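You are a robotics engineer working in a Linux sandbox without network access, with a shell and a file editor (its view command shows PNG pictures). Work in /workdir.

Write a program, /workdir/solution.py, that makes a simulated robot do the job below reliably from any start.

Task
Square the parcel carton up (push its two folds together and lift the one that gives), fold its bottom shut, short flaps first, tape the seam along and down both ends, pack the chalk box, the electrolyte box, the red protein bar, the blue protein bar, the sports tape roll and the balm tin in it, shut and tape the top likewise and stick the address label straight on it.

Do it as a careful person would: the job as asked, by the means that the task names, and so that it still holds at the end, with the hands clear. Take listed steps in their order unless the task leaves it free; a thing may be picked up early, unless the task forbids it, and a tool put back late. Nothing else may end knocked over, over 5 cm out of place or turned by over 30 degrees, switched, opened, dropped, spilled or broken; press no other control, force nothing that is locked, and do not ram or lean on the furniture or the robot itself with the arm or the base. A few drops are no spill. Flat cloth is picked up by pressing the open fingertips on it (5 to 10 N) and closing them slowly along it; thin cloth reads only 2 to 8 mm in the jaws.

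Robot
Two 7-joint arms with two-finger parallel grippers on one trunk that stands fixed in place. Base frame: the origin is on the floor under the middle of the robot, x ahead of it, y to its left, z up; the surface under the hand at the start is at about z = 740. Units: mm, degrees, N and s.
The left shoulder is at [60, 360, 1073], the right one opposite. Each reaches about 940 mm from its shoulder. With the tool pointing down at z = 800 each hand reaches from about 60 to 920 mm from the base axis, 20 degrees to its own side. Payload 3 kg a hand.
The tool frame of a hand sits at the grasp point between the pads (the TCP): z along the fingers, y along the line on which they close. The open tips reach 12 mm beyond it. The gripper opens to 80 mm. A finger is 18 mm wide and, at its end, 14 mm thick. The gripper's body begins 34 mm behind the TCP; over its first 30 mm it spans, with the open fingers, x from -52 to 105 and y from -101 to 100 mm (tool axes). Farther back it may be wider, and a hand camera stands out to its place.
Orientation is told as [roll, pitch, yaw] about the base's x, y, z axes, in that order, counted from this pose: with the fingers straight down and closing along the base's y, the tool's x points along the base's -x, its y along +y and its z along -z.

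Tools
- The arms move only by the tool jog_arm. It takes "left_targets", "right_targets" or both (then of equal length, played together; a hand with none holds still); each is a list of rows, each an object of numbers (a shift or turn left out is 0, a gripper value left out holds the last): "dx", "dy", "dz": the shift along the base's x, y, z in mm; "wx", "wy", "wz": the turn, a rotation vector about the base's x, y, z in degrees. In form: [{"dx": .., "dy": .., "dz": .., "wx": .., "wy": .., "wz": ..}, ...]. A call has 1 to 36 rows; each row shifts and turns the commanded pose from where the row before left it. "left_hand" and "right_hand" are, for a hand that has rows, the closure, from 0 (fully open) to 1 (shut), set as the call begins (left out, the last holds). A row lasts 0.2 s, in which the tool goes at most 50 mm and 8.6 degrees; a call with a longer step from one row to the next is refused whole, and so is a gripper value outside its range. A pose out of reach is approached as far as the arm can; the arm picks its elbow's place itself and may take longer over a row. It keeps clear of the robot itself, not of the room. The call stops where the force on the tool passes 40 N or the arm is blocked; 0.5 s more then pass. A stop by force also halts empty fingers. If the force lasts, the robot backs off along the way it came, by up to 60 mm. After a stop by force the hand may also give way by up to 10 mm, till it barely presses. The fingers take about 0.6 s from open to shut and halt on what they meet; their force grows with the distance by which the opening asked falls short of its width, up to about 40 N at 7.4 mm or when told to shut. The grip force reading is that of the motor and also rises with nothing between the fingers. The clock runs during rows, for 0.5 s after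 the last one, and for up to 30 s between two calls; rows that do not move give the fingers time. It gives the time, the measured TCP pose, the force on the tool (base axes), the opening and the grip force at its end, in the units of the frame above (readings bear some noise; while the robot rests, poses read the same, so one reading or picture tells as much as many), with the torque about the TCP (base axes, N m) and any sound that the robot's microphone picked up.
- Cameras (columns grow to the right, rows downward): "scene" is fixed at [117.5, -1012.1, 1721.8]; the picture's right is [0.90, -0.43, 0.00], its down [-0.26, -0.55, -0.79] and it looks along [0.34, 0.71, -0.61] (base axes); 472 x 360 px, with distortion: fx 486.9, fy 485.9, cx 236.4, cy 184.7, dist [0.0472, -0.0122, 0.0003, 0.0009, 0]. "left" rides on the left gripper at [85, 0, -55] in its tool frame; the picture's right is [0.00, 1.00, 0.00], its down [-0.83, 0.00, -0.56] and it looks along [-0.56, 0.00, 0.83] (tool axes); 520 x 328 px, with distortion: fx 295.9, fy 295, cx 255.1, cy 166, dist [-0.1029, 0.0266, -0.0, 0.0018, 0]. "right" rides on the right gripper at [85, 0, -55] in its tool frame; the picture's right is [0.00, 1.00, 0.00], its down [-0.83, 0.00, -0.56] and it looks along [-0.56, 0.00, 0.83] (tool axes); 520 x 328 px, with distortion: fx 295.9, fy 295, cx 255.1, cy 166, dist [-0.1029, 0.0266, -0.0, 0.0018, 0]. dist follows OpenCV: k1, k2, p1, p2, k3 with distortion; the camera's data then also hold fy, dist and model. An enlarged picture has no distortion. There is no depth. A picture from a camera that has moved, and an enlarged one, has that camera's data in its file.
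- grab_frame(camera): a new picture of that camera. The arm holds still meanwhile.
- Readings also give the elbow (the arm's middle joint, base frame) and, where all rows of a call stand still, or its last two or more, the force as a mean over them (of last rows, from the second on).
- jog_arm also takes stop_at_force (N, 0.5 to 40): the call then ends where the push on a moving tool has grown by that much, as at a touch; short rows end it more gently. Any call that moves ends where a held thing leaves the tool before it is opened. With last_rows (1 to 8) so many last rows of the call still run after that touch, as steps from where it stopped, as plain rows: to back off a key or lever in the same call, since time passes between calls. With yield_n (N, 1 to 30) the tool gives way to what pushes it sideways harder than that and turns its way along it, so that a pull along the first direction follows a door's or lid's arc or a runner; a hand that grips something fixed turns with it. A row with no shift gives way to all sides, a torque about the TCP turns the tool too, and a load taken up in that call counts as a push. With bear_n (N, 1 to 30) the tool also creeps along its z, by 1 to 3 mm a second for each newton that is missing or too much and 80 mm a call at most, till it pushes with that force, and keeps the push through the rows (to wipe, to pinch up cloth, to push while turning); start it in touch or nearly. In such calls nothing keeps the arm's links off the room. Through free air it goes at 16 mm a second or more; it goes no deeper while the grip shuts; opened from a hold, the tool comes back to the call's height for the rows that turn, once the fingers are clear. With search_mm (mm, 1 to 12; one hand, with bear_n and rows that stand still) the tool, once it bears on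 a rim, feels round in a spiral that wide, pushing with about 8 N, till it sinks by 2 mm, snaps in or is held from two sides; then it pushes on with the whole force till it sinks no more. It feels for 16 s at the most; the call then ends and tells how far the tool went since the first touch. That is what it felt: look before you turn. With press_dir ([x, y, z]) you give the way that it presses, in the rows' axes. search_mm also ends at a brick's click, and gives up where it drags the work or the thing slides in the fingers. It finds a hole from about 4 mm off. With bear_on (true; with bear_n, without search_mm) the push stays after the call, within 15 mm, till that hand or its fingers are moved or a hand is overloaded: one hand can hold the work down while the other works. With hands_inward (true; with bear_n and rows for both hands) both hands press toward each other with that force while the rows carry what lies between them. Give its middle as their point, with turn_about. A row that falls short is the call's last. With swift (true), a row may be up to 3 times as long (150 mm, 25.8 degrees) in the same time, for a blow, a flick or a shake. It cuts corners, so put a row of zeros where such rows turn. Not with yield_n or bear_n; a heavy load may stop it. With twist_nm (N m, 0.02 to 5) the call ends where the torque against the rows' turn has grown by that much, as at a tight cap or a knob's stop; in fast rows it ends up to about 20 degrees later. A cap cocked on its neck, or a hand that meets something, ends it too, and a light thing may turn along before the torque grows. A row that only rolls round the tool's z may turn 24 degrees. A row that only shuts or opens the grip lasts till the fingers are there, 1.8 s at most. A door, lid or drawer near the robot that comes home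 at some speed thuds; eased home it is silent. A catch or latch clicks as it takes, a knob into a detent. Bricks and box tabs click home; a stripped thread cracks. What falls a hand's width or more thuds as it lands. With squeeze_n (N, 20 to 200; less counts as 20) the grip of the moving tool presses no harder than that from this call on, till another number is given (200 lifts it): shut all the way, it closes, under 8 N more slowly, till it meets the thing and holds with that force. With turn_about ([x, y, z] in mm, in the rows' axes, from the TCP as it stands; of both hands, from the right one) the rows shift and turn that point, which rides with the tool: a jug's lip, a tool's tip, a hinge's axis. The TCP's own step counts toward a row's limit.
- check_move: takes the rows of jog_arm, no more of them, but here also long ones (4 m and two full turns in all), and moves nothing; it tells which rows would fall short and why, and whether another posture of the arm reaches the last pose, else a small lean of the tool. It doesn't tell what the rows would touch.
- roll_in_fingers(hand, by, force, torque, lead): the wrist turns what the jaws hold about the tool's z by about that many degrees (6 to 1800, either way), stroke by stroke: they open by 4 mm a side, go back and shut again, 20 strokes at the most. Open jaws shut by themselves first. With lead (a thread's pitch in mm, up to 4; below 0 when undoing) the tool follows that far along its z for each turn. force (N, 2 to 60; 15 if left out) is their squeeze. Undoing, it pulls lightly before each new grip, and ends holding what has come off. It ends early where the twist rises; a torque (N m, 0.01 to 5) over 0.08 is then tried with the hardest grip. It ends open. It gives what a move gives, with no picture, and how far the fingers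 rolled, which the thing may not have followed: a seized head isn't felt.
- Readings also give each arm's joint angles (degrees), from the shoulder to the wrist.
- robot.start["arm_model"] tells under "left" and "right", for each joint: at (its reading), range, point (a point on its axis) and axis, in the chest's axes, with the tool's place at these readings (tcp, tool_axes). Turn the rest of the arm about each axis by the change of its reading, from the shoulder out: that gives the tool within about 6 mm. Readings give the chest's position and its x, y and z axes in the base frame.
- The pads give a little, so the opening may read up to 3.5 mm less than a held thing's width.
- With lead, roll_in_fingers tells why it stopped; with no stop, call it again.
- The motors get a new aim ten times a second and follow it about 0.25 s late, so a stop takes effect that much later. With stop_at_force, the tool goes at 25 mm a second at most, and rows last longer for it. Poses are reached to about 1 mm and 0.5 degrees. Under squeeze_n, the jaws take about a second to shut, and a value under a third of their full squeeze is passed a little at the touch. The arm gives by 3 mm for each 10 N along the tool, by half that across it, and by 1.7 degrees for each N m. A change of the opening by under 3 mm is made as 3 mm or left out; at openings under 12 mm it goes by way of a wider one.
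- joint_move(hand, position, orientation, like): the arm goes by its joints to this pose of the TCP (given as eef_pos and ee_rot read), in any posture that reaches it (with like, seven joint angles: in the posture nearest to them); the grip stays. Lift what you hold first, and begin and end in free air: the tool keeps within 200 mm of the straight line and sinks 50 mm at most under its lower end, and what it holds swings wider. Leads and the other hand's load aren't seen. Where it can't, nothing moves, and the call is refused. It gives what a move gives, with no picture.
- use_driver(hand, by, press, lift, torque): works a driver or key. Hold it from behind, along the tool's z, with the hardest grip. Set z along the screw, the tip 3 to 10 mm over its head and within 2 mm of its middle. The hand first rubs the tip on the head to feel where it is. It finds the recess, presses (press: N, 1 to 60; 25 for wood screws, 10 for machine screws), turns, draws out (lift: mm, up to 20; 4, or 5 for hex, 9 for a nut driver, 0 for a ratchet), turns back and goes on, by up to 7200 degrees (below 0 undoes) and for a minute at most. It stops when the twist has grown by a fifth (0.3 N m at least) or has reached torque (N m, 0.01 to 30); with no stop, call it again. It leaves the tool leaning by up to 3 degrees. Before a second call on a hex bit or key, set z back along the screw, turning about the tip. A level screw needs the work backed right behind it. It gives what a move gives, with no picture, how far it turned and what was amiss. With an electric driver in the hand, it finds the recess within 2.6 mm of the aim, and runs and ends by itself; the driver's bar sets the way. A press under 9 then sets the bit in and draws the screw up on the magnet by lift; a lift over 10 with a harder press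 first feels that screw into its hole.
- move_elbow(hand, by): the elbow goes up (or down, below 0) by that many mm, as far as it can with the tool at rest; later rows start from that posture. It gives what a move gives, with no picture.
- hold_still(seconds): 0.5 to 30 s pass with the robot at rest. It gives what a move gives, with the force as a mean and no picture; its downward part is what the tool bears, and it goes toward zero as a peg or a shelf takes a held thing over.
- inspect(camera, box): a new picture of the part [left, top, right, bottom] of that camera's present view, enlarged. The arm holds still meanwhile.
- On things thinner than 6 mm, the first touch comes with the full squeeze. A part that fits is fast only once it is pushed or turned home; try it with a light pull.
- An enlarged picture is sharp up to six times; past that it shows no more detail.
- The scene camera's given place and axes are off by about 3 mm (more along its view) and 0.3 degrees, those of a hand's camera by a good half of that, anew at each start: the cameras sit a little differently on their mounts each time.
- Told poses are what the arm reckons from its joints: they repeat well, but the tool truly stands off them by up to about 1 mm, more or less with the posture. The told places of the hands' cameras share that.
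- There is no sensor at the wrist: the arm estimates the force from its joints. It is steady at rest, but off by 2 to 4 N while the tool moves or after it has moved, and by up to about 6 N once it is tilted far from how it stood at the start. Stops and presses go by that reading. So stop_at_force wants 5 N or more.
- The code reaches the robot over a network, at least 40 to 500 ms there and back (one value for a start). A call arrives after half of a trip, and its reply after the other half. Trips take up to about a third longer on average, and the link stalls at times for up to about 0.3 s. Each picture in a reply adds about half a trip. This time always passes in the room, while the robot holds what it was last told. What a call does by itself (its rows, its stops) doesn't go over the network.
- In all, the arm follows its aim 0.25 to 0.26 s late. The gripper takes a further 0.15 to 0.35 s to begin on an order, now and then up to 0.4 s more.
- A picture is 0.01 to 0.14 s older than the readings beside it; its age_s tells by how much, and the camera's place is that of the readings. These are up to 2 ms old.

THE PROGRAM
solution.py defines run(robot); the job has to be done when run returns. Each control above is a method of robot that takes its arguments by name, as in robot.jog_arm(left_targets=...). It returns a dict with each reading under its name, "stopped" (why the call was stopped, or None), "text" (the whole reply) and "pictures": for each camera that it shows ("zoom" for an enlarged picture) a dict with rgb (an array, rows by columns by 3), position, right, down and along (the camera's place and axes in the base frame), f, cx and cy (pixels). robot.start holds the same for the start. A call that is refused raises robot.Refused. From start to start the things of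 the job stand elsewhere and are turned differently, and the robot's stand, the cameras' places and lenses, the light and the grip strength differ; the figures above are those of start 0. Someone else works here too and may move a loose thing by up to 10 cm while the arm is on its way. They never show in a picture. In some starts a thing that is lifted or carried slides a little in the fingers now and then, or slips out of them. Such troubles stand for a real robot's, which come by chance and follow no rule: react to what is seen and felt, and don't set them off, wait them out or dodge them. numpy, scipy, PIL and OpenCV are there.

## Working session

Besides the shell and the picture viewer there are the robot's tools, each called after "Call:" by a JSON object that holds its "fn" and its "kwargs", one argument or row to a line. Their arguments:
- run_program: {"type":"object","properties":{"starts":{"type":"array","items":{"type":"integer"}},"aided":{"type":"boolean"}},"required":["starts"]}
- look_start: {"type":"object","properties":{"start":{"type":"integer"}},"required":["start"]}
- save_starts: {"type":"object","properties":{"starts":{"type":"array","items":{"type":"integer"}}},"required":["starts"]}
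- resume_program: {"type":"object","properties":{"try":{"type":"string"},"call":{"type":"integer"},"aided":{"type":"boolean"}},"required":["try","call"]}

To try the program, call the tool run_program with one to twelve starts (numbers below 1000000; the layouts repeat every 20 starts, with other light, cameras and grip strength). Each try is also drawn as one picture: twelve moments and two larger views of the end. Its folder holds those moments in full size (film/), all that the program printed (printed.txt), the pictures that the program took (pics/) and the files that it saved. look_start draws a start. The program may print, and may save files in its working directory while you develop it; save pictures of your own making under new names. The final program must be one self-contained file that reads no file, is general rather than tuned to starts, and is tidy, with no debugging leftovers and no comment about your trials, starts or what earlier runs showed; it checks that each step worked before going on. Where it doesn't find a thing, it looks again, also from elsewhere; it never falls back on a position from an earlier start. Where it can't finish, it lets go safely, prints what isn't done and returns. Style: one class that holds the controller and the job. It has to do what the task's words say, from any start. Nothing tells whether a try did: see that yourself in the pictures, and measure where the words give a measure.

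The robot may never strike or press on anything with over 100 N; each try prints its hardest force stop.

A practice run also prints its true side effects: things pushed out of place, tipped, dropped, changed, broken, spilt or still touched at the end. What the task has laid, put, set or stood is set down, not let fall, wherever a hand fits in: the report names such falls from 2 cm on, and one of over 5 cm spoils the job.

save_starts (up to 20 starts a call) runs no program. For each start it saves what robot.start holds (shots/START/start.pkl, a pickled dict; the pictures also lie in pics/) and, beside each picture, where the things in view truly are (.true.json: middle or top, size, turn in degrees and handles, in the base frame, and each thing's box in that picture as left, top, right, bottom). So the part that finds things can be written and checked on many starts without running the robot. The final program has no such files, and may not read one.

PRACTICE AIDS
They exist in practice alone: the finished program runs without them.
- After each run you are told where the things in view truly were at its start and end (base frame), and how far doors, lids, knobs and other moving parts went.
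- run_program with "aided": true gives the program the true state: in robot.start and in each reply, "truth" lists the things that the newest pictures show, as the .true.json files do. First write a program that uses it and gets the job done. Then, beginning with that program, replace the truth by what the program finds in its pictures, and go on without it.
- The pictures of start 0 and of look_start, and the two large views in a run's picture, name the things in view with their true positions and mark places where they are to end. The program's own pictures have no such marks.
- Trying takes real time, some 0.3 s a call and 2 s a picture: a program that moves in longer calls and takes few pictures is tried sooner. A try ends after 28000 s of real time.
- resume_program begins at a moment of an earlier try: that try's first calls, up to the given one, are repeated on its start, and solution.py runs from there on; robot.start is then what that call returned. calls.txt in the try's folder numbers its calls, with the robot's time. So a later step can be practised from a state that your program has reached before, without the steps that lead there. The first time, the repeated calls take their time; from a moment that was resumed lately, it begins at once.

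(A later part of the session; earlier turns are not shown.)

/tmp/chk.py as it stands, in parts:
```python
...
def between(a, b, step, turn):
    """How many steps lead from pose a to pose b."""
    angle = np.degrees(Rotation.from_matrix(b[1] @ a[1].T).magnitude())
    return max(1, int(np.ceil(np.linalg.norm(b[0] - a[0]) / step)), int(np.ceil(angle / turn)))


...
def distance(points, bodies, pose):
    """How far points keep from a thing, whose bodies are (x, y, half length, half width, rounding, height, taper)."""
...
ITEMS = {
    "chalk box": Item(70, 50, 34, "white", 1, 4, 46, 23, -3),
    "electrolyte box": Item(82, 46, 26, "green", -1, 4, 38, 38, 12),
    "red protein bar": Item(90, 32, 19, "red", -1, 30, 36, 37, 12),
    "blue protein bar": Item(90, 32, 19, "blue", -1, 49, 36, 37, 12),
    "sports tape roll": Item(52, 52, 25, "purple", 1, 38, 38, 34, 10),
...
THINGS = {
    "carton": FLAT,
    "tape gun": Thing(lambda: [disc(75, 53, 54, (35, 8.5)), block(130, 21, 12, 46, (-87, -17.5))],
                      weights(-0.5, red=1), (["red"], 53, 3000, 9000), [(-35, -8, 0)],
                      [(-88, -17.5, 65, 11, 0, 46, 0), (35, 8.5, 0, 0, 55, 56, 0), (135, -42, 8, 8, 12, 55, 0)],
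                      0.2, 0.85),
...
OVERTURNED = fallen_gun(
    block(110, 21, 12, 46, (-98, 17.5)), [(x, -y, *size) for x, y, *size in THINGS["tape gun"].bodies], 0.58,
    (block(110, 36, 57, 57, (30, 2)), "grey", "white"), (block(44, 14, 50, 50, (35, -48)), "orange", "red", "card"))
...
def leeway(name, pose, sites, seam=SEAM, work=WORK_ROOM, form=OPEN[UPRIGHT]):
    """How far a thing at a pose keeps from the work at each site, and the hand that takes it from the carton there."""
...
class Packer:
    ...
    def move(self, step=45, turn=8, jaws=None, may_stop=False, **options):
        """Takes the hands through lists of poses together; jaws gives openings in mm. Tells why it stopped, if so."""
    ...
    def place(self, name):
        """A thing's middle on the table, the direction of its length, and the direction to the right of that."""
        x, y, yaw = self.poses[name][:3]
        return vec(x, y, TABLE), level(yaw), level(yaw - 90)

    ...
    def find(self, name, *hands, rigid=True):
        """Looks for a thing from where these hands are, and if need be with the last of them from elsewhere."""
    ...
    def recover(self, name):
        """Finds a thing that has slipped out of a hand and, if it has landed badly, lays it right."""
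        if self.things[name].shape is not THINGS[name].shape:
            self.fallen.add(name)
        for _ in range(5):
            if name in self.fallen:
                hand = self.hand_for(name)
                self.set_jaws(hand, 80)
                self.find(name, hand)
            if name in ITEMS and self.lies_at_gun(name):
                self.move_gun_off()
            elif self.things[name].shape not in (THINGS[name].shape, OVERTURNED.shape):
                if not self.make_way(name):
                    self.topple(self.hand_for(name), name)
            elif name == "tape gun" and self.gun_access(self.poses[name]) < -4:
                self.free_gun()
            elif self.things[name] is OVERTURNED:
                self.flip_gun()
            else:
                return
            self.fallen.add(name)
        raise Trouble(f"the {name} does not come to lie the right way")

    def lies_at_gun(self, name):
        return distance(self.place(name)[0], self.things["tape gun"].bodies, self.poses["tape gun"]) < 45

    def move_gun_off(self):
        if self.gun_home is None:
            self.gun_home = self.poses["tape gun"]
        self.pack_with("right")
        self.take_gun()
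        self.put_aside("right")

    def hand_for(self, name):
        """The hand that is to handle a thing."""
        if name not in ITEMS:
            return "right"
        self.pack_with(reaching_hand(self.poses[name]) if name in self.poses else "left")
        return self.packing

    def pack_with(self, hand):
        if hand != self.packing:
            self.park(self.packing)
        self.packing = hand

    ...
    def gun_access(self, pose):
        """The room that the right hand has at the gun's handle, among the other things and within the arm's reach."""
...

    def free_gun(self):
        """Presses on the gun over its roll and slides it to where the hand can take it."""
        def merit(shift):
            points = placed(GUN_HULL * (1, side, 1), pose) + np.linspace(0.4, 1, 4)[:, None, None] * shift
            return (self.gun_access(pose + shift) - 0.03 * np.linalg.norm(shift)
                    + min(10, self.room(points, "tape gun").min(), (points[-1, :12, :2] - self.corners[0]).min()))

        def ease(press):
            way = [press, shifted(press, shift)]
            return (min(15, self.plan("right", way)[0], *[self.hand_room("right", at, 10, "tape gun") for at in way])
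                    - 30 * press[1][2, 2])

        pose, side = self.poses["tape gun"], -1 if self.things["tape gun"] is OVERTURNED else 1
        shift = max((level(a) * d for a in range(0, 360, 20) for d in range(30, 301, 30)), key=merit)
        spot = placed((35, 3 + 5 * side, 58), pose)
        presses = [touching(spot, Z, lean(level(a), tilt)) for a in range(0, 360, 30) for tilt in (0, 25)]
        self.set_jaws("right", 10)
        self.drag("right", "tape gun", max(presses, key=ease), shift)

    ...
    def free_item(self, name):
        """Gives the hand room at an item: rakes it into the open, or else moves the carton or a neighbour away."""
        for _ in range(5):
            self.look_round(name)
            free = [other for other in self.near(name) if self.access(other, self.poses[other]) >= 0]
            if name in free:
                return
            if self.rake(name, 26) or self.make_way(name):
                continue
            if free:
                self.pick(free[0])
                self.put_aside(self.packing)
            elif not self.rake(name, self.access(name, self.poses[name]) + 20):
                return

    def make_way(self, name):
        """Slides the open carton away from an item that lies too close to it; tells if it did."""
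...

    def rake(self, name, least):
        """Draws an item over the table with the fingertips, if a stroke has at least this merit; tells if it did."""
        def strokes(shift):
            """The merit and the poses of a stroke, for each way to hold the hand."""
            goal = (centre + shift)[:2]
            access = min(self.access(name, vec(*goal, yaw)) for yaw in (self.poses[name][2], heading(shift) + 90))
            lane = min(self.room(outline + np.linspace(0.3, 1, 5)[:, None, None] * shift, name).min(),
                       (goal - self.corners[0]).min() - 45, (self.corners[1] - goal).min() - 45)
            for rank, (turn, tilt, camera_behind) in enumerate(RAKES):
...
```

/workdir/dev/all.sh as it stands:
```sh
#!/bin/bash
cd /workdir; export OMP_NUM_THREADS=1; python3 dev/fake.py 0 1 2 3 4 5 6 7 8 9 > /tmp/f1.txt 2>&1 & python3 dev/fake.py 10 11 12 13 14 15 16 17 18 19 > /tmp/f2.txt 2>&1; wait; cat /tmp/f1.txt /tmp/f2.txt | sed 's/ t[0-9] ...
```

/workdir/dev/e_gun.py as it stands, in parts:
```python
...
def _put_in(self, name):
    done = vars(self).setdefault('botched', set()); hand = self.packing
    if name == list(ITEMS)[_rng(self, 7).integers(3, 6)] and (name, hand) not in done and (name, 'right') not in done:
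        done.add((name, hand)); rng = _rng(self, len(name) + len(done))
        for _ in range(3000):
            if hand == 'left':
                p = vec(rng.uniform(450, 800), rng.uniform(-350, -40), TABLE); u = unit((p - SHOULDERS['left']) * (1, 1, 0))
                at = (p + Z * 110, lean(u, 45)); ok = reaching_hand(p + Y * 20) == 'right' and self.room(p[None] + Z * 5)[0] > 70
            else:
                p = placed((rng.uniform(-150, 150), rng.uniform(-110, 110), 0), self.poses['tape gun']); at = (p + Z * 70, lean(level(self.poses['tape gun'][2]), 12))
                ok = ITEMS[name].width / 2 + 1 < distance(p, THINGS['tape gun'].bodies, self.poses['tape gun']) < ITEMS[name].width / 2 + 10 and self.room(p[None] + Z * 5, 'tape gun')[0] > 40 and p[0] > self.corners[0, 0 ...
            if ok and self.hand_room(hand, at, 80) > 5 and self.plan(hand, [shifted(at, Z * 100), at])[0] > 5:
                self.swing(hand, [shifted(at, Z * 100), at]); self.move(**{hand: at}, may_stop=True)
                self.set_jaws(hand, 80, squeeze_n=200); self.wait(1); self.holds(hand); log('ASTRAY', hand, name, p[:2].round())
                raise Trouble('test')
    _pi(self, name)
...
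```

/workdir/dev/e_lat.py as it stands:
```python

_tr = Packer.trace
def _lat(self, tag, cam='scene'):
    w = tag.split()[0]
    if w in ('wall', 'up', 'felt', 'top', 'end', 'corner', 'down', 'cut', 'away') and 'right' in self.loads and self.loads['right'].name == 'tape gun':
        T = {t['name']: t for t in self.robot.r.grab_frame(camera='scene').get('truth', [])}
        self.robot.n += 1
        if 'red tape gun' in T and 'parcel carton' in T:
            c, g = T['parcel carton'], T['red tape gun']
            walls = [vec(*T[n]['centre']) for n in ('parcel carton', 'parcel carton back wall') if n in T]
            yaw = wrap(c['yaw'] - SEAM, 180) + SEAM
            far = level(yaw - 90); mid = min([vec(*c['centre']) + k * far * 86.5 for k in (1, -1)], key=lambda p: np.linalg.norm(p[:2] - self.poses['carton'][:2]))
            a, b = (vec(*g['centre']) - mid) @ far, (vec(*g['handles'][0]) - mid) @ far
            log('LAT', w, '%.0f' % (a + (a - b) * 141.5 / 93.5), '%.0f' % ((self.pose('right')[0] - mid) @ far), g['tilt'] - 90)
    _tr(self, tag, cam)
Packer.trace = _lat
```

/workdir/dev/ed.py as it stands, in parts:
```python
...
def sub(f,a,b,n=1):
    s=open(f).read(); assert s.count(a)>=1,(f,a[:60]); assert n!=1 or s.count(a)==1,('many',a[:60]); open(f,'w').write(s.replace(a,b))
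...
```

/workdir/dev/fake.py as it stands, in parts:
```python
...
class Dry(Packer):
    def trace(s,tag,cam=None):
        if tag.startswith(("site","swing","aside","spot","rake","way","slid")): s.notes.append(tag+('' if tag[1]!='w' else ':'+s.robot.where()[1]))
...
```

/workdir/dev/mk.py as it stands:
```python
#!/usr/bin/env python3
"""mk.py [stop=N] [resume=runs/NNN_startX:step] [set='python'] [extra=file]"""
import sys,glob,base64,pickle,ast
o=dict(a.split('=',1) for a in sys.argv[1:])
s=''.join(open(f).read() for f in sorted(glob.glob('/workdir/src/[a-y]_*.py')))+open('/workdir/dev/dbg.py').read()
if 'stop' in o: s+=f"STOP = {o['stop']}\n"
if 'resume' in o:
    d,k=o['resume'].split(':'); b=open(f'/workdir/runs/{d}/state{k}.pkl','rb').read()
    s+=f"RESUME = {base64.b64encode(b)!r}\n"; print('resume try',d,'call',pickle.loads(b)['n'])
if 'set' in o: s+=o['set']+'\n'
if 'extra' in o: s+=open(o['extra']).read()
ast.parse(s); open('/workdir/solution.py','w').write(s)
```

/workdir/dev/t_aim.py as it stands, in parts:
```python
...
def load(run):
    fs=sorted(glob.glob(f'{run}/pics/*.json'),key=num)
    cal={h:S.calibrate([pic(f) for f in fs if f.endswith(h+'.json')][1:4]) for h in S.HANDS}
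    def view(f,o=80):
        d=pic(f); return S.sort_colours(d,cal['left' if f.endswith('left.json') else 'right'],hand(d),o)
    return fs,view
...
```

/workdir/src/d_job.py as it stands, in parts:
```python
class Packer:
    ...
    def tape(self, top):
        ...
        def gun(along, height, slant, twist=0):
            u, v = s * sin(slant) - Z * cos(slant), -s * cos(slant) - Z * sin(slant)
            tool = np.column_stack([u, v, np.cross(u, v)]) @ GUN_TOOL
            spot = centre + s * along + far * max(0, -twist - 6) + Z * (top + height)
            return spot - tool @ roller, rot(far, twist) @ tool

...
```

```bash
cd /workdir && sed -n '134,160p' runs/109_start246/log.txt | cut -c1-150; grep -n "see tape gun\|spot" runs/109_start237/log.txt | tail -4 | cut -c1-100; python3 - <<'E'
import pickle
s=pickle.load(open('/workdir/runs/109_start237/state11.pkl','rb')); print({k:v.round() for k,v in s['poses'].items()}, s['extra']['corners'])
E
```

```text
131   see sports tape roll q0.79 [598, 274, 0] err -0.4 -0.6 -23.0 
132   see sports tape roll q0.77 [598, 275, 0] err -0.3 -0.4 -23.1 
133   see sports tape roll q0.92 [598, 274, 0] err 0.4 -0.7 -22.9 
134 room left 64 #461 t899  L [-1,1,1] o77.7 m39 R [0,-1,-2] o48.9 m35
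   STOPPED #470 jog_arm stopped in row 3 (left hand): the force on the tool passed its limit at 70 N (the readings are from after the stop); the comma
ASTRAY left sports tape roll [ 459. -314.]
TROUBLE pack:1775 Trouble('test')
135 trouble #473 t919 [550, -6, 792] -64.0 90  L [-1,-1,0] o80.0 m28 R [0,0,-2] o48.9 m36 thud
     left [455, -315, 866] [66, 49, 0, 90, 61, -5, -55]
     right [365, -347, 1233] [10, -50, -10, 138, 5, 85, -67]
136   inside sports tape roll 0.0000 ('true', -273, -93, 12, -1, 180)
      forms 0.82 0.64 ([519.0, -331.0, 752.0], -64.0, 180)
137   see sports tape roll q0.82 [519, -332, 0] err -0.3 -1.3 -26.0 
138   see tape gun q0.99 [704, -341, 3] err 0.9 -0.5 0.3 
139   see tape gun q0.99 [703, -340, 4] err 0.4 -0.4 0.8 
140 lifted #501 t968  L [0,-1,-1] o80.0 m35 R [1,0,-8] o22.1 g34 m44
141 spot 40 30 #501 t968  L [0,-1,-1] o80.0 m35 R [1,0,-8] o22.1 m44
      forms 0.82 0.58 ([519.0, -331.0, 752.0], -64.0, 180)
142   see sports tape roll q0.82 [519, -332, 0] err -0.4 -1.4 -26.2 
143   see tape gun q0.99 [699, -339, 4] err 1.2 -0.1 0.4 
144   see tape gun q0.99 [699, -339, 5] err 1.1 -0.5 0.8 
145 lifted #523 t1016  L [0,-1,1] o80.0 m35 R [0,1,-7] o22.1 g34 m44
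146 spot 42 30 #523 t1016  L [0,-1,1] o80.0 m35 R [0,1,-7] o22.1 m44
      forms 0.82 0.57 ([519.0, -331.0, 752.0], -64.0, 180)
147   see sports tape roll q0.82 [519, -332, 0] err -0.3 -1.4 -26.1 
148   see tape gun q0.99 [698, -339, 5] err 1.4 0.1 0.2 
149   see tape gun q0.99 [698, -339, 6] err 1.2 0.1 0.6 
17:17 spot 36 30 #22 t34  L [1,0,-2] o80.0 m36 R [1,1,-3] o22.0 m27
49:49   see tape gun q1.00 [501, -379, -53] err 1.1 -0.6 0.5 
50:50   see tape gun q0.99 [502, -379, -53] err 1.6 -1.1 0.9 
64:64 spot 55 30 #225 t434  L [0,0,-2] o65.6 m56 R [0,0,-6] o22.0 m38
{'carton': array([538., -25., 118.,   0.,   2.,   1.,   5.]), 'leaflet': array([869.,  46.,   1.]), 'label': array([ 645., -464.,   17.]), 'balm tin': array([533., 483.,  -0.]), 'sports tape roll': array([656., 266.,   0.]), 'blue protein bar': array([441., 432., 118.]), 'wall': array([1040.,    0.,   90.]), 'right bench': array([   0., -630.,    0.]), 'left bench': array([  0., 680., 180.]), 'tape gun': array([ 480., -400.,  -83.])} [[ 390. -600.]
 [1040.  580.]]
```

```bash
cd /workdir && python3 - <<'E'
exec(open('/workdir/dev/ed.py').read())
sub(D,'''            if name in ITEMS and self.lies_at_gun(name):
                self.move_gun_off()
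            elif self.things[name].shape not in (THINGS[name].shape, OVERTURNED.shape):
                if not self.make_way(name):''','''            if self.things[name].shape not in (THINGS[name].shape, OVERTURNED.shape):
                if not (self.make_way(name) or self.move_gun_off(name)):''')
between(D,'''    def lies_at_gun(self, name):''','''    def hand_for(self, name):''','')
sub(D,'''    def free_gun(self):
        """Presses on the gun over its roll and slides it to where the hand can take it."""''','''    def free_gun(self, bonus=lambda pose: 0):
        """Presses on the gun over its roll and slides it to where the hand can take it; bonus() favours poses."""''')
sub(D,'''            return (self.gun_access(pose + shift) - 0.03 * np.linalg.norm(shift)
''','''            return (self.gun_access(pose + shift) + bonus(pose + shift) - 0.03 * np.linalg.norm(shift)
''')
sub(D,'''        """Gives the hand room at an item: rakes it into the open, or else moves the carton or a neighbour away."""''',
'''        """Gives the hand room at an item: rakes it into the open, or else moves away what stands next to it."""''')
sub(D,'''            if self.rake(name, 26) or self.make_way(name):''','''            if self.rake(name, 26) or self.make_way(name) or self.move_gun_off(name):''')
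sub(D,'''    def rake(self, name, least):''','''    def move_gun_off(self, name):
        """Slides the gun away from an item that has fallen close to it; tells if it did."""
        def apart(pose):
            return distance(self.place(name)[0], THINGS["tape gun"].bodies, pose)

        if name not in ITEMS or apart(self.poses["tape gun"]) > 80:
            return False
        if self.gun_home is None:
            self.gun_home = self.poses["tape gun"]
        self.pack_with("right")
        self.free_gun(lambda pose: min(120, apart(pose)) / 4 + min(5, leeway("tape gun", pose, self.site[None])[0]))
        self.trace("way gun %s" % self.poses["tape gun"].round(), None)
        self.fallen.add("tape gun")
        self.find("tape gun", "right")
        return True

    def rake(self, name, least):''')
s=open('dev/e_gun.py').read()
s=s.replace("self.move(**{hand: at}, may_stop=True)","self.move(**{hand: at}, may_stop=True, stop_at_force=8)").replace("and p[0] > self.corners[0, 0] + 80","and self.corners[0, 0] + 80 < p[0] < 780")
open('dev/e_gun.py','w').write(s)
open('/tmp/e_both.py','w').write(s+open('dev/e_lat.py').read())
E
python3 dev/final.py /tmp/chk.py; python3 dev/mk.py set='MAXT=9' extra=/tmp/e_both.py; dev/all.sh | cut -c1-200
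```

```text
1944 lines
0 site [530. -20.] room 87 reach 0 spot 53 30 aside tape gun [ 480. -380. -77.] spot 59 30 aside chalk box [480. 500. -91.] spot 56 30 slid open_tube.l.carton/arm=-19 draw_gun.r.JOINT=8 put_in.l.carto
1 site [510. -45.] room 94 reach 0 spot 63 30 aside chalk box [620. 380. -9.] spot 50 30 aside blue protein bar [560. 220. 24.] slid open_tube.l.carton/arm=-17 draw_gun.r.JOINT=7 put_in.l.carton/arm=-
2 site [580. -15.] room 97 reach 0 slid open_tube.l.carton/arm=-12 pick.l.JOINT=4 put_in.l.carton/arm=-6
3 site [520. -40.] room 48 reach 5 spot 55 30 aside red protein bar [ 600. 300. -101.] slid open_tube.l.blue=-3 open_tube.l.carton/arm=-19 draw_gun.r.JOINT=6 put_in.l.carton/arm=-6
4 site [520. -20.] room 24 reach 2 spot 40 30 aside tape gun [ 600. -320. -28.] slid spot 41 30 open_tube.l.carton/arm=-1 draw_gun.r.JOINT=8 draw_gun.r.ARMS=2 put_in.l.carton/arm=-6
5 site [580. -35.] room 102 reach 0 slid open_tube.l.carton/arm=-11 put_in.l.carton/arm=-6
6 site [475. -45.] room 19 reach 0 spot 45 30 aside tape gun [ 740. -340. 2.] spot 45 30 spot 65 30 rake [116. -31. 0.] merit 32 plan 4 lean -180 cam 49 put_back.r.JOINT=5 open_tube.l.blue=-5 open_tub
7 site [485. -35.] room 17 reach 4 spot 52 30 aside tape gun [ 700. -400. 29.] spot 54 30 rake [116. -31. 0.] merit 32 plan 6 lean -180 cam 49 slid open_tube.l.carton/arm=-17 draw_gun.r.JOINT=7 draw_g
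8 site [580. -45.] room 63 reach 0 put_in.l.carton/arm=-6
9 site [480. -35.] room 14 reach 3 spot 45 30 aside tape gun [ 720. -280. 2.] rake [21. 77. 0.] merit 30 plan 35 lean -89 cam -37 spot 62 30 aside chalk box [640. 340. 108.] spot 45 30 spot 65 30 rake
10 site [530. -45.] room 111 reach 0 spot 60 30 aside chalk box [640. 320. 159.] slid open_tube.l.blue=-4 open_tube.l.carton/arm=-6 draw_gun.r.JOINT=7 put_in.l.carton/arm=-12
11 site [525. -30.] room 77 reach 13 spot 59 30 aside chalk box [ 640. 360. -161.] rake [-39. -10. 0.] merit 34 plan 39 lean -180 cam 50 spot 30 30 aside blue protein bar [480. 340. -64.] rake.l.blue=
12 site [580. -20.] room 90 reach 0 slid open_tube.l.red=-12 open_tube.l.blue=-16 open_tube.l.carton/arm=-16 pick.l.JOINT=6 put_in.l.carton/arm=-11
13 site [480. -35.] room 14 reach 3 spot 39 30 aside tape gun [ 740. -340. 2.] spot 61 30 aside electrolyte box [600. 260. 123.] slid spot 39 30 rake [100. 0. 0.] merit 33 plan 10 lean -180 cam 49 ope
14 site [480. -40.] room 14 reach 0 spot 27 30 aside tape gun [ 780. -280. -6.] spot 27 30 slid open_tube.l.carton/arm=-18 fold_short.l.JOINT=9 draw_gun.r.JOINT=7 draw_gun.r.ARMS=0 put_in.l.carton/arm
15 site [530. -45.] room 105 reach 0 spot 52 30 aside red protein bar [580. 360. -88.] slid open_tube.l.carton/arm=-18 draw_gun.r.JOINT=7 put_in.l.carton/arm=-7
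16 site [520. -20.] room 24 reach 2 spot 40 30 aside tape gun [ 600. -320. -28.] slid spot 41 30 rake [ 39. -10. 0.] merit 34 plan 12 lean -180 cam 49 rake [60. 0. 0.] merit 34 plan 11 lean -180 cam 4
17 site [530. -20.] room 26 reach 0 spot 37 30 aside tape gun [ 500. -380. -54.] spot 55 30 open_tube.l.carton/arm=-14 draw_gun.r.JOINT=8 put_in.l.carton/arm=-6
18 site [530. -45.] room 85 reach 0 spot 60 30 aside tape gun [ 620. -380. 7.] spot 43 30 aside red protein bar [540. 420. 81.] spot 60 30 slid open_tube.l.sports=-4 draw_gun.r.JOINT=7 put_in.l.carton
19 site [490. -30.] room 21 reach 1 rake [80. 0. 0.] merit 33 plan 13 lean -180 cam 49 open_tube.l.carton/arm=-19 draw_gun.r.JOINT=7 draw_gun.r.ARMS=-3 put_in.l.carton/arm=-5 rake.l.sports=-14
```

```bash
cd /workdir && grep -n "ARMS" dev/fake.py | cut -c1-260; grep -o "^[0-9]* site\|draw_gun.r.ARMS=[-0-9]*" <(cat /tmp/f1.txt /tmp/f2.txt | sed 's/ t[0-9]* calls.*//' | paste - - | tr -s ' \t' ' ') | tr '\n' ' '; cp src/d_job.py /tmp/d_keep.py; sed -i 's/far \* max(0, -twist - 6)/far * 0/' src/d_job.py; echo; echo before:; python3 dev/fake.py 4 6 9 13 14 19 | grep -o "^[0-9]* \|draw_gun.r.ARMS=[-0-9]*" | tr '\n' ' '; cp /tmp/d_keep.py src/d_job.py
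```

```text
50:                s.note((w,h[0],'JOINT'),room[0]); s.note((w,h[0],'ARMS'),(np.linalg.norm(skeleton(s.arms[h],q)[0,10:,None]-oth,axis=2).min()-120)/2); s.check(h,w)
89:        bad=[f'{w}.{h}.{n.split()[0] if "/" not in n else n}={v:.0f}' for (w,h,n),v in r.low.items() if v<(9 if n=='JOINT' else 2 if n=='ARMS' else 0) and not (w=='open_tube' and n=='tape gun' and v>-4) and not (w in('pick',) and n in ITEMS) and not (w=='ta
0 site 1 site 2 site 3 site 4 site draw_gun.r.ARMS=2 5 site 6 site draw_gun.r.ARMS=1 7 site draw_gun.r.ARMS=-1 8 site 9 site draw_gun.r.ARMS=-2 10 site 11 site 12 site 13 site draw_gun.r.ARMS=-2 14 site draw_gun.r.ARMS=0 15 site 16 site draw_gun.r.ARMS=2 17 site 18 site 19 site draw_gun.r.ARMS=-3 
before:
4    draw_gun.r.ARMS=0 6    draw_gun.r.ARMS=1 9    draw_gun.r.ARMS=-1 13    draw_gun.r.ARMS=-1 14    draw_gun.r.ARMS=1 19    draw_gun.r.ARMS=-2 
```

```bash
cd /workdir && python3 dev/mk.py set='MAXT=9' extra=/tmp/e_both.py; grep -c "max(0, -twist - 6)" solution.py
```

```text
1
```

Call:
{"fn": "run_program", "kwargs": {
  "starts": [228,237,232,239,245],
  "aided": true
}}

```text
start 228: the program ran to its end; ended at 1314 s after 753 calls; force stops 0; side effects: none; picture: runs/112_start228/film.png
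truly, at the start (base frame, mm): parcel carton middle [661.0, 30.0, 742.0], turned -117.0 degrees; chalk box middle [561.0, 460.0, 757.0], turned -175.0 degrees; parcel carton inside top [621.0, 50.0, 828.0], turned -117.0 degrees; electrolyte box middle [722.0, 309.0, 753.0], turned 175.0 degrees; red protein bar middle [549.0, 341.0, 749.0], turned 23.0 degrees; blue protein bar middle [822.0, 171.0, 749.0], turned -81.0 degrees; sports tape roll middle [732.0, 475.0, 752.0], turned 108.0 degrees; balm tin middle [500.0, 251.0, 751.0], turned -15.0 degrees; address label middle [794.0, -465.0, 815.0], turned -93.0 degrees; parcel carton back wall middle [584.0, -121.0, 752.0], turned to 178.0 degrees (shut 90.0, open 0.0); parcel carton back bottom flap middle [500.0, -79.0, 752.0], turned to 0.0 degrees (shut 90.0, open 0.0); parcel carton right wall middle [568.0, -153.0, 745.0], turned to 2.0 degrees (shut 90.0, open 0.0); parcel carton right bottom flap middle [488.0, -112.0, 745.0], turned to -0.0 degrees (shut 90.0, open 0.0); parcel carton back top flap middle [667.0, -164.0, 752.0], turned to 0.0 degrees (shut 90.0, open 0.0); parcel carton right top flap middle [648.0, -193.0, 745.0], turned to -0.0 degrees (shut 90.0, open 0.0); parcel carton front bottom flap middle [577.0, 73.0, 742.0], turned to 0.0 degrees (shut 90.0, open 0.0)
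truly, at the end (base frame, mm): parcel carton middle [663.0, -9.0, 792.0], turned -62.0 degrees; address label middle [546.0, -69.0, 845.0], turned 27.0 degrees
truly, parts that move: parcel carton back wall turns from 90 (shut) to 0 (open) degrees: 178 at the start, 47.2 to 178 on the way, 90.1 at the end; parcel carton back bottom flap turns from 90 (shut) to 0 (open) degrees: 0 at the start, -2.2 to 90.3 on the way, 90 at the end; parcel carton right wall turns from 90 (shut) to 0 (open) degrees: 2 at the start, 2 to 132.8 on the way, 89.9 at the end; parcel carton right bottom flap turns from 90 (shut) to 0 (open) degrees: -0 at the start, -0.2 to 120.1 on the way, 89.7 at the end; parcel carton back top flap turns from 90 (shut) to 0 (open) degrees: 0 at the start, -2.5 to 90.3 on the way, 90.2 at the end; parcel carton right top flap turns from 90 (shut) to 0 (open) degrees: -0 at the start, -0 to 119.9 on the way, 89.9 at the end; parcel carton front bottom flap turns from 90 (shut) to 0 (open) degrees: 0 at the start, -1.3 to 90.3 on the way, 90 at the end; parcel carton left wall turns from 90 (shut) to 0 (open) degrees: 2 at the start, 2 to 132.8 on the way, 89.9 at the end
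Trouble in trying to pack the sports tape roll: test
Trouble in trying to pack the sports tape roll: test
The parcel is packed, taped and labelled.

start 237: the program ran to its end; ended at 1396 s after 793 calls; force stops 1, the hardest at 40 N; side effects: none; picture: runs/112_start237/film.png
truly, at the start (base frame, mm): parcel carton middle [537.0, 99.0, 742.0], turned -93.0 degrees; chalk box middle [700.0, 521.0, 757.0], turned 96.0 degrees; parcel carton inside top [492.0, 101.0, 828.0], turned -93.0 degrees; electrolyte box middle [640.0, 416.0, 753.0], turned 168.0 degrees; red protein bar middle [500.0, 342.0, 749.0], turned -165.0 degrees; blue protein bar middle [442.0, 434.0, 749.0], turned -62.0 degrees; sports tape roll middle [656.0, 265.0, 752.0], turned -57.0 degrees; balm tin middle [532.0, 481.0, 751.0], turned 86.0 degrees; address label middle [645.0, -463.0, 815.0], turned -73.0 degrees; parcel carton back wall middle [527.0, -71.0, 752.0], turned to 178.0 degrees (shut 90.0, open 0.0); parcel carton back bottom flap middle [433.0, -65.0, 752.0], turned to 0.0 degrees (shut 90.0, open 0.0); parcel carton right wall middle [525.0, -106.0, 745.0], turned to 2.0 degrees (shut 90.0, open 0.0); parcel carton back top flap middle [620.0, -76.0, 752.0], turned to 0.0 degrees (shut 90.0, open 0.0); parcel carton right bottom flap middle [435.0, -101.0, 745.0], turned to -0.0 degrees (shut 90.0, open 0.0); parcel carton right top flap middle [614.0, -111.0, 745.0], turned to -0.0 degrees (shut 90.0, open 0.0); parcel carton left wall middle [539.0, 134.0, 749.0], turned to 2.0 degrees (shut 90.0, open 0.0)
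truly, at the end (base frame, mm): parcel carton middle [617.0, 14.0, 792.0], turned -62.0 degrees; address label middle [502.0, -47.0, 845.0], turned 27.0 degrees
truly, parts that move: parcel carton back wall turns from 90 (shut) to 0 (open) degrees: 178 at the start, 46.9 to 178 on the way, 90.1 at the end; parcel carton back bottom flap turns from 90 (shut) to 0 (open) degrees: 0 at the start, -1.9 to 90.3 on the way, 90 at the end; parcel carton right wall turns from 90 (shut) to 0 (open) degrees: 2 at the start, 2 to 133.1 on the way, 89.9 at the end; parcel carton back top flap turns from 90 (shut) to 0 (open) degrees: 0 at the start, -3.5 to 90.3 on the way, 90.2 at the end; parcel carton right bottom flap turns from 90 (shut) to 0 (open) degrees: -0 at the start, -0 to 120 on the way, 89.7 at the end; parcel carton right top flap turns from 90 (shut) to 0 (open) degrees: -0 at the start, -0 to 120.3 on the way, 89.9 at the end; parcel carton left wall turns from 90 (shut) to 0 (open) degrees: 2 at the start, 2 to 133.1 on the way, 89.9 at the end; parcel carton left top flap turns from 90 (shut) to 0 (open) degrees: 0 at the start, 0 to 119 on the way, 89.9 at the end
Trouble in trying to pack the blue protein bar: test
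Trouble in trying to pack the blue protein bar: test
Trouble in trying to pack the blue protein bar: stopped in row 1 (right hand): the force on the tool passed its limit at 40 N (the readings are from after the stop); the commanded pose is now the measured one
The parcel is packed, taped and labelled.

start 232: the program ran to its end; ended at 1621 s after 892 calls; force stops 0; side effects: none; picture: runs/112_start232/film.png
truly, at the start (base frame, mm): parcel carton middle [588.0, 37.0, 742.0], turned -81.0 degrees; chalk box middle [737.0, 275.0, 757.0], turned -23.0 degrees; parcel carton inside top [544.0, 30.0, 828.0], turned -81.0 degrees; electrolyte box middle [505.0, 341.0, 753.0], turned -173.0 degrees; red protein bar middle [508.0, 217.0, 749.0], turned 21.0 degrees; blue protein bar middle [616.0, 245.0, 749.0], turned -115.0 degrees; sports tape roll middle [565.0, 428.0, 752.0], turned -73.0 degrees; balm tin middle [877.0, 270.0, 751.0], turned 40.0 degrees; address label middle [777.0, -461.0, 815.0], turned -122.0 degrees; red tape gun middle [682.0, -299.0, 769.0], turned 4.0 degrees; parcel carton back wall middle [616.0, -131.0, 752.0], turned to 178.0 degrees (shut 90.0, open 0.0); parcel carton right wall middle [622.0, -165.0, 745.0], turned to 2.0 degrees (shut 90.0, open 0.0); parcel carton back top flap middle [708.0, -115.0, 752.0], turned to 0.0 degrees (shut 90.0, open 0.0); parcel carton right bottom flap middle [533.0, -180.0, 745.0], turned to -0.0 degrees (shut 90.0, open 0.0); parcel carton back bottom flap middle [523.0, -146.0, 752.0], turned to 0.0 degrees (shut 90.0, open 0.0); parcel carton left bottom flap middle [493.0, 57.0, 749.0], turned to 0.0 degrees (shut 90.0, open 0.0)
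truly, at the end (base frame, mm): parcel carton middle [660.0, 15.0, 792.0], turned -63.0 degrees; address label middle [543.0, -45.0, 845.0], turned 28.0 degrees
truly, parts that move: parcel carton back wall turns from 90 (shut) to 0 (open) degrees: 178 at the start, 47.2 to 178 on the way, 90.1 at the end; parcel carton right wall turns from 90 (shut) to 0 (open) degrees: 2 at the start, 2 to 132.8 on the way, 89.9 at the end; parcel carton back top flap turns from 90 (shut) to 0 (open) degrees: 0 at the start, -2.2 to 90.3 on the way, 90.2 at the end; parcel carton right bottom flap turns from 90 (shut) to 0 (open) degrees: -0 at the start, -0.3 to 119.7 on the way, 89.7 at the end; parcel carton back bottom flap turns from 90 (shut) to 0 (open) degrees: 0 at the start, -2.3 to 90.3 on the way, 90 at the end; parcel carton left bottom flap turns from 90 (shut) to 0 (open) degrees: 0 at the start, 0 to 120.2 on the way, 89.7 at the end; parcel carton left wall turns from 90 (shut) to 0 (open) degrees: 2 at the start, 2 to 132.8 on the way, 89.9 at the end; parcel carton front bottom flap turns from 90 (shut) to 0 (open) degrees: 0 at the start, -2.2 to 90.3 on the way, 90 at the end
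Trouble in trying to pack the sports tape roll: stopped (left hand): the held thing left the tool; the commanded pose is now the measured one
Trouble in trying to pack the balm tin: test
Trouble in trying to pack the balm tin: test
Trouble in trying to pack the balm tin: stopped (right hand): the held thing left the tool; the commanded pose is now the measured one
The parcel is packed, taped and labelled.

start 239: the program ran to its end; ended at 1433 s after 652 calls; force stops 0; side effects: none; picture: runs/112_start239/film.png
truly, at the start (base frame, mm): parcel carton middle [531.0, 112.0, 742.0], turned -79.0 degrees; chalk box middle [748.0, 205.0, 757.0], turned -147.0 degrees; parcel carton inside top [487.0, 103.0, 828.0], turned -79.0 degrees; electrolyte box middle [423.0, 409.0, 753.0], turned 93.0 degrees; red protein bar middle [402.0, 268.0, 749.0], turned -124.0 degrees; blue protein bar middle [639.0, 383.0, 749.0], turned -178.0 degrees; sports tape roll middle [336.0, 393.0, 752.0], turned -133.0 degrees; balm tin middle [533.0, 442.0, 751.0], turned 87.0 degrees; address label middle [656.0, -490.0, 815.0], turned -85.0 degrees; parcel carton back bottom flap middle [473.0, -73.0, 752.0], turned to 0.0 degrees (shut 90.0, open 0.0); parcel carton back wall middle [565.0, -54.0, 752.0], turned to 178.0 degrees (shut 90.0, open 0.0); parcel carton right bottom flap middle [484.0, -107.0, 745.0], turned to -0.0 degrees (shut 90.0, open 0.0); parcel carton right wall middle [572.0, -89.0, 745.0], turned to 2.0 degrees (shut 90.0, open 0.0); parcel carton front bottom flap middle [439.0, 94.0, 742.0], turned to 0.0 degrees (shut 90.0, open 0.0); parcel carton back top flap middle [657.0, -36.0, 752.0], turned to 0.0 degrees (shut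 90.0, open 0.0); parcel carton left bottom flap middle [436.0, 129.0, 749.0], turned to 0.0 degrees (shut 90.0, open 0.0)
truly, at the end (base frame, mm): parcel carton middle [579.0, 2.0, 792.0], turned -62.0 degrees; address label middle [464.0, -59.0, 845.0], turned 28.0 degrees
truly, parts that move: parcel carton back bottom flap turns from 90 (shut) to 0 (open) degrees: 0 at the start, -2.5 to 90.3 on the way, 90 at the end; parcel carton back wall turns from 90 (shut) to 0 (open) degrees: 178 at the start, 47.3 to 178 on the way, 90.2 at the end; parcel carton right bottom flap turns from 90 (shut) to 0 (open) degrees: -0 at the start, -0 to 119.7 on the way, 89.7 at the end; parcel carton right wall turns from 90 (shut) to 0 (open) degrees: 2 at the start, 2 to 132.7 on the way, 89.8 at the end; parcel carton front bottom flap turns from 90 (shut) to 0 (open) degrees: 0 at the start, -2.1 to 90.3 on the way, 90 at the end; parcel carton back top flap turns from 90 (shut) to 0 (open) degrees: 0 at the start, -2.1 to 90.3 on the way, 90.2 at the end; parcel carton left bottom flap turns from 90 (shut) to 0 (open) degrees: 0 at the start, 0 to 120.2 on the way, 89.7 at the end; parcel carton left wall turns from 90 (shut) to 0 (open) degrees: 2 at the start, 2 to 132.7 on the way, 89.8 at the end
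The parcel is packed, taped and labelled.

start 245: the program ran to its end; ended at 1634 s after 757 calls; force stops 0; side effects: none; picture: runs/112_start245/film.png
truly, at the start (base frame, mm): parcel carton middle [620.0, 30.0, 742.0], turned -96.0 degrees; chalk box middle [808.0, 212.0, 757.0], turned 80.0 degrees; parcel carton inside top [575.0, 35.0, 828.0], turned -96.0 degrees; electrolyte box middle [538.0, 422.0, 753.0], turned -69.0 degrees; red protein bar middle [535.0, 228.0, 749.0], turned 115.0 degrees; blue protein bar middle [708.0, 267.0, 749.0], turned -101.0 degrees; sports tape roll middle [645.0, 424.0, 752.0], turned -83.0 degrees; balm tin middle [727.0, 390.0, 751.0], turned 159.0 degrees; address label middle [633.0, -514.0, 815.0], turned -107.0 degrees; parcel carton back bottom flap middle [508.0, -129.0, 752.0], turned to 0.0 degrees (shut 90.0, open 0.0); parcel carton front bottom flap middle [526.0, 40.0, 742.0], turned to 0.0 degrees (shut 90.0, open 0.0); parcel carton back wall middle [602.0, -139.0, 752.0], turned to 178.0 degrees (shut 90.0, open 0.0); parcel carton left bottom flap middle [534.0, 74.0, 749.0], turned to 0.0 degrees (shut 90.0, open 0.0); parcel carton left wall middle [623.0, 65.0, 749.0], turned to 2.0 degrees (shut 90.0, open 0.0); parcel carton back top flap middle [695.0, -149.0, 752.0], turned to 0.0 degrees (shut 90.0, open 0.0); parcel carton front top flap middle [713.0, 20.0, 742.0], turned to 0.0 degrees (shut 90.0, open 0.0)
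truly, at the end (base frame, mm): parcel carton middle [666.0, 10.0, 792.0], turned -61.0 degrees; address label middle [552.0, -55.0, 845.0], turned 29.0 degrees
truly, parts that move: parcel carton back bottom flap turns from 90 (shut) to 0 (open) degrees: 0 at the start, -1.8 to 90.3 on the way, 90 at the end; parcel carton front bottom flap turns from 90 (shut) to 0 (open) degrees: 0 at the start, -2.1 to 90.3 on the way, 90 at the end; parcel carton back wall turns from 90 (shut) to 0 (open) degrees: 178 at the start, 46.5 to 178 on the way, 90.1 at the end; parcel carton left bottom flap turns from 90 (shut) to 0 (open) degrees: 0 at the start, -0.1 to 120.6 on the way, 89.7 at the end; parcel carton left wall turns from 90 (shut) to 0 (open) degrees: 2 at the start, 2 to 133.5 on the way, 89.9 at the end; parcel carton back top flap turns from 90 (shut) to 0 (open) degrees: 0 at the start, -2.4 to 90.3 on the way, 90.2 at the end; parcel carton front top flap turns from 90 (shut) to 0 (open) degrees: 0 at the start, -2.7 to 90.3 on the way, 90.2 at the end; parcel carton right wall turns from 90 (shut) to 0 (open) degrees: 2 at the start, 2 to 133.5 on the way, 89.9 at the end
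Trouble in trying to pack the balm tin: test
Trouble in trying to pack the balm tin: test
The parcel is packed, taped and labelled.
```

```bash
cd /workdir && python3 dev/final.py && cp solution.py keep/final_21a.py && wc -l solution.py && grep -n "log.txt\|open(" solution.py | head; ls dev
```

```text
1944 lines
1944 solution.py
all.sh
bare.pkl
base.py
col.py
cstat.py
dbg.py
drawlays.py
e_behind.py
e_drop.py
e_gun.py
e_jolt.py
e_label.py
e_lat.py
e_mix.py
e_reseat.py
e_right.py
e_wall.py
ed.py
fake.py
final.py
found.pkl
fuzz.py
k6.py
kin.py
kk.py
last.sh
lay.py
lays.py
mk.py
mont.py
ortho.py
p5.py
pv.py
sitemap.py
sites.py
sum.sh
t_aim.py
t_gun.py
t_held.py
t_item.py
t_near.py
t_open.py
t_over.py
t_recentre.py
t_right.py
t_tape.py
t_tape2.py
t_tin.py
t_tin2.py
t_tin238.py
t_tin3.py
t_tin4.py
t_up.py
tails101.py
why.py
x1.py
x2.py
```

```bash
cd /workdir && timeout 500 python3 dev/fuzz.py 1 2 3 2>&1 | tail -15; python3 dev/final.py; cmp solution.py keep/final_21a.py && echo same
```

```text
1 troubles 10 unclear 1 The parcel is packed, taped and labelled. |  cpu22
2 troubles 7 unclear 2 The parcel is packed, taped and labelled. |  cpu17
3 troubles 10 unclear 4 The parcel is packed, taped and labelled. |  cpu21
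1944 lines
same
```

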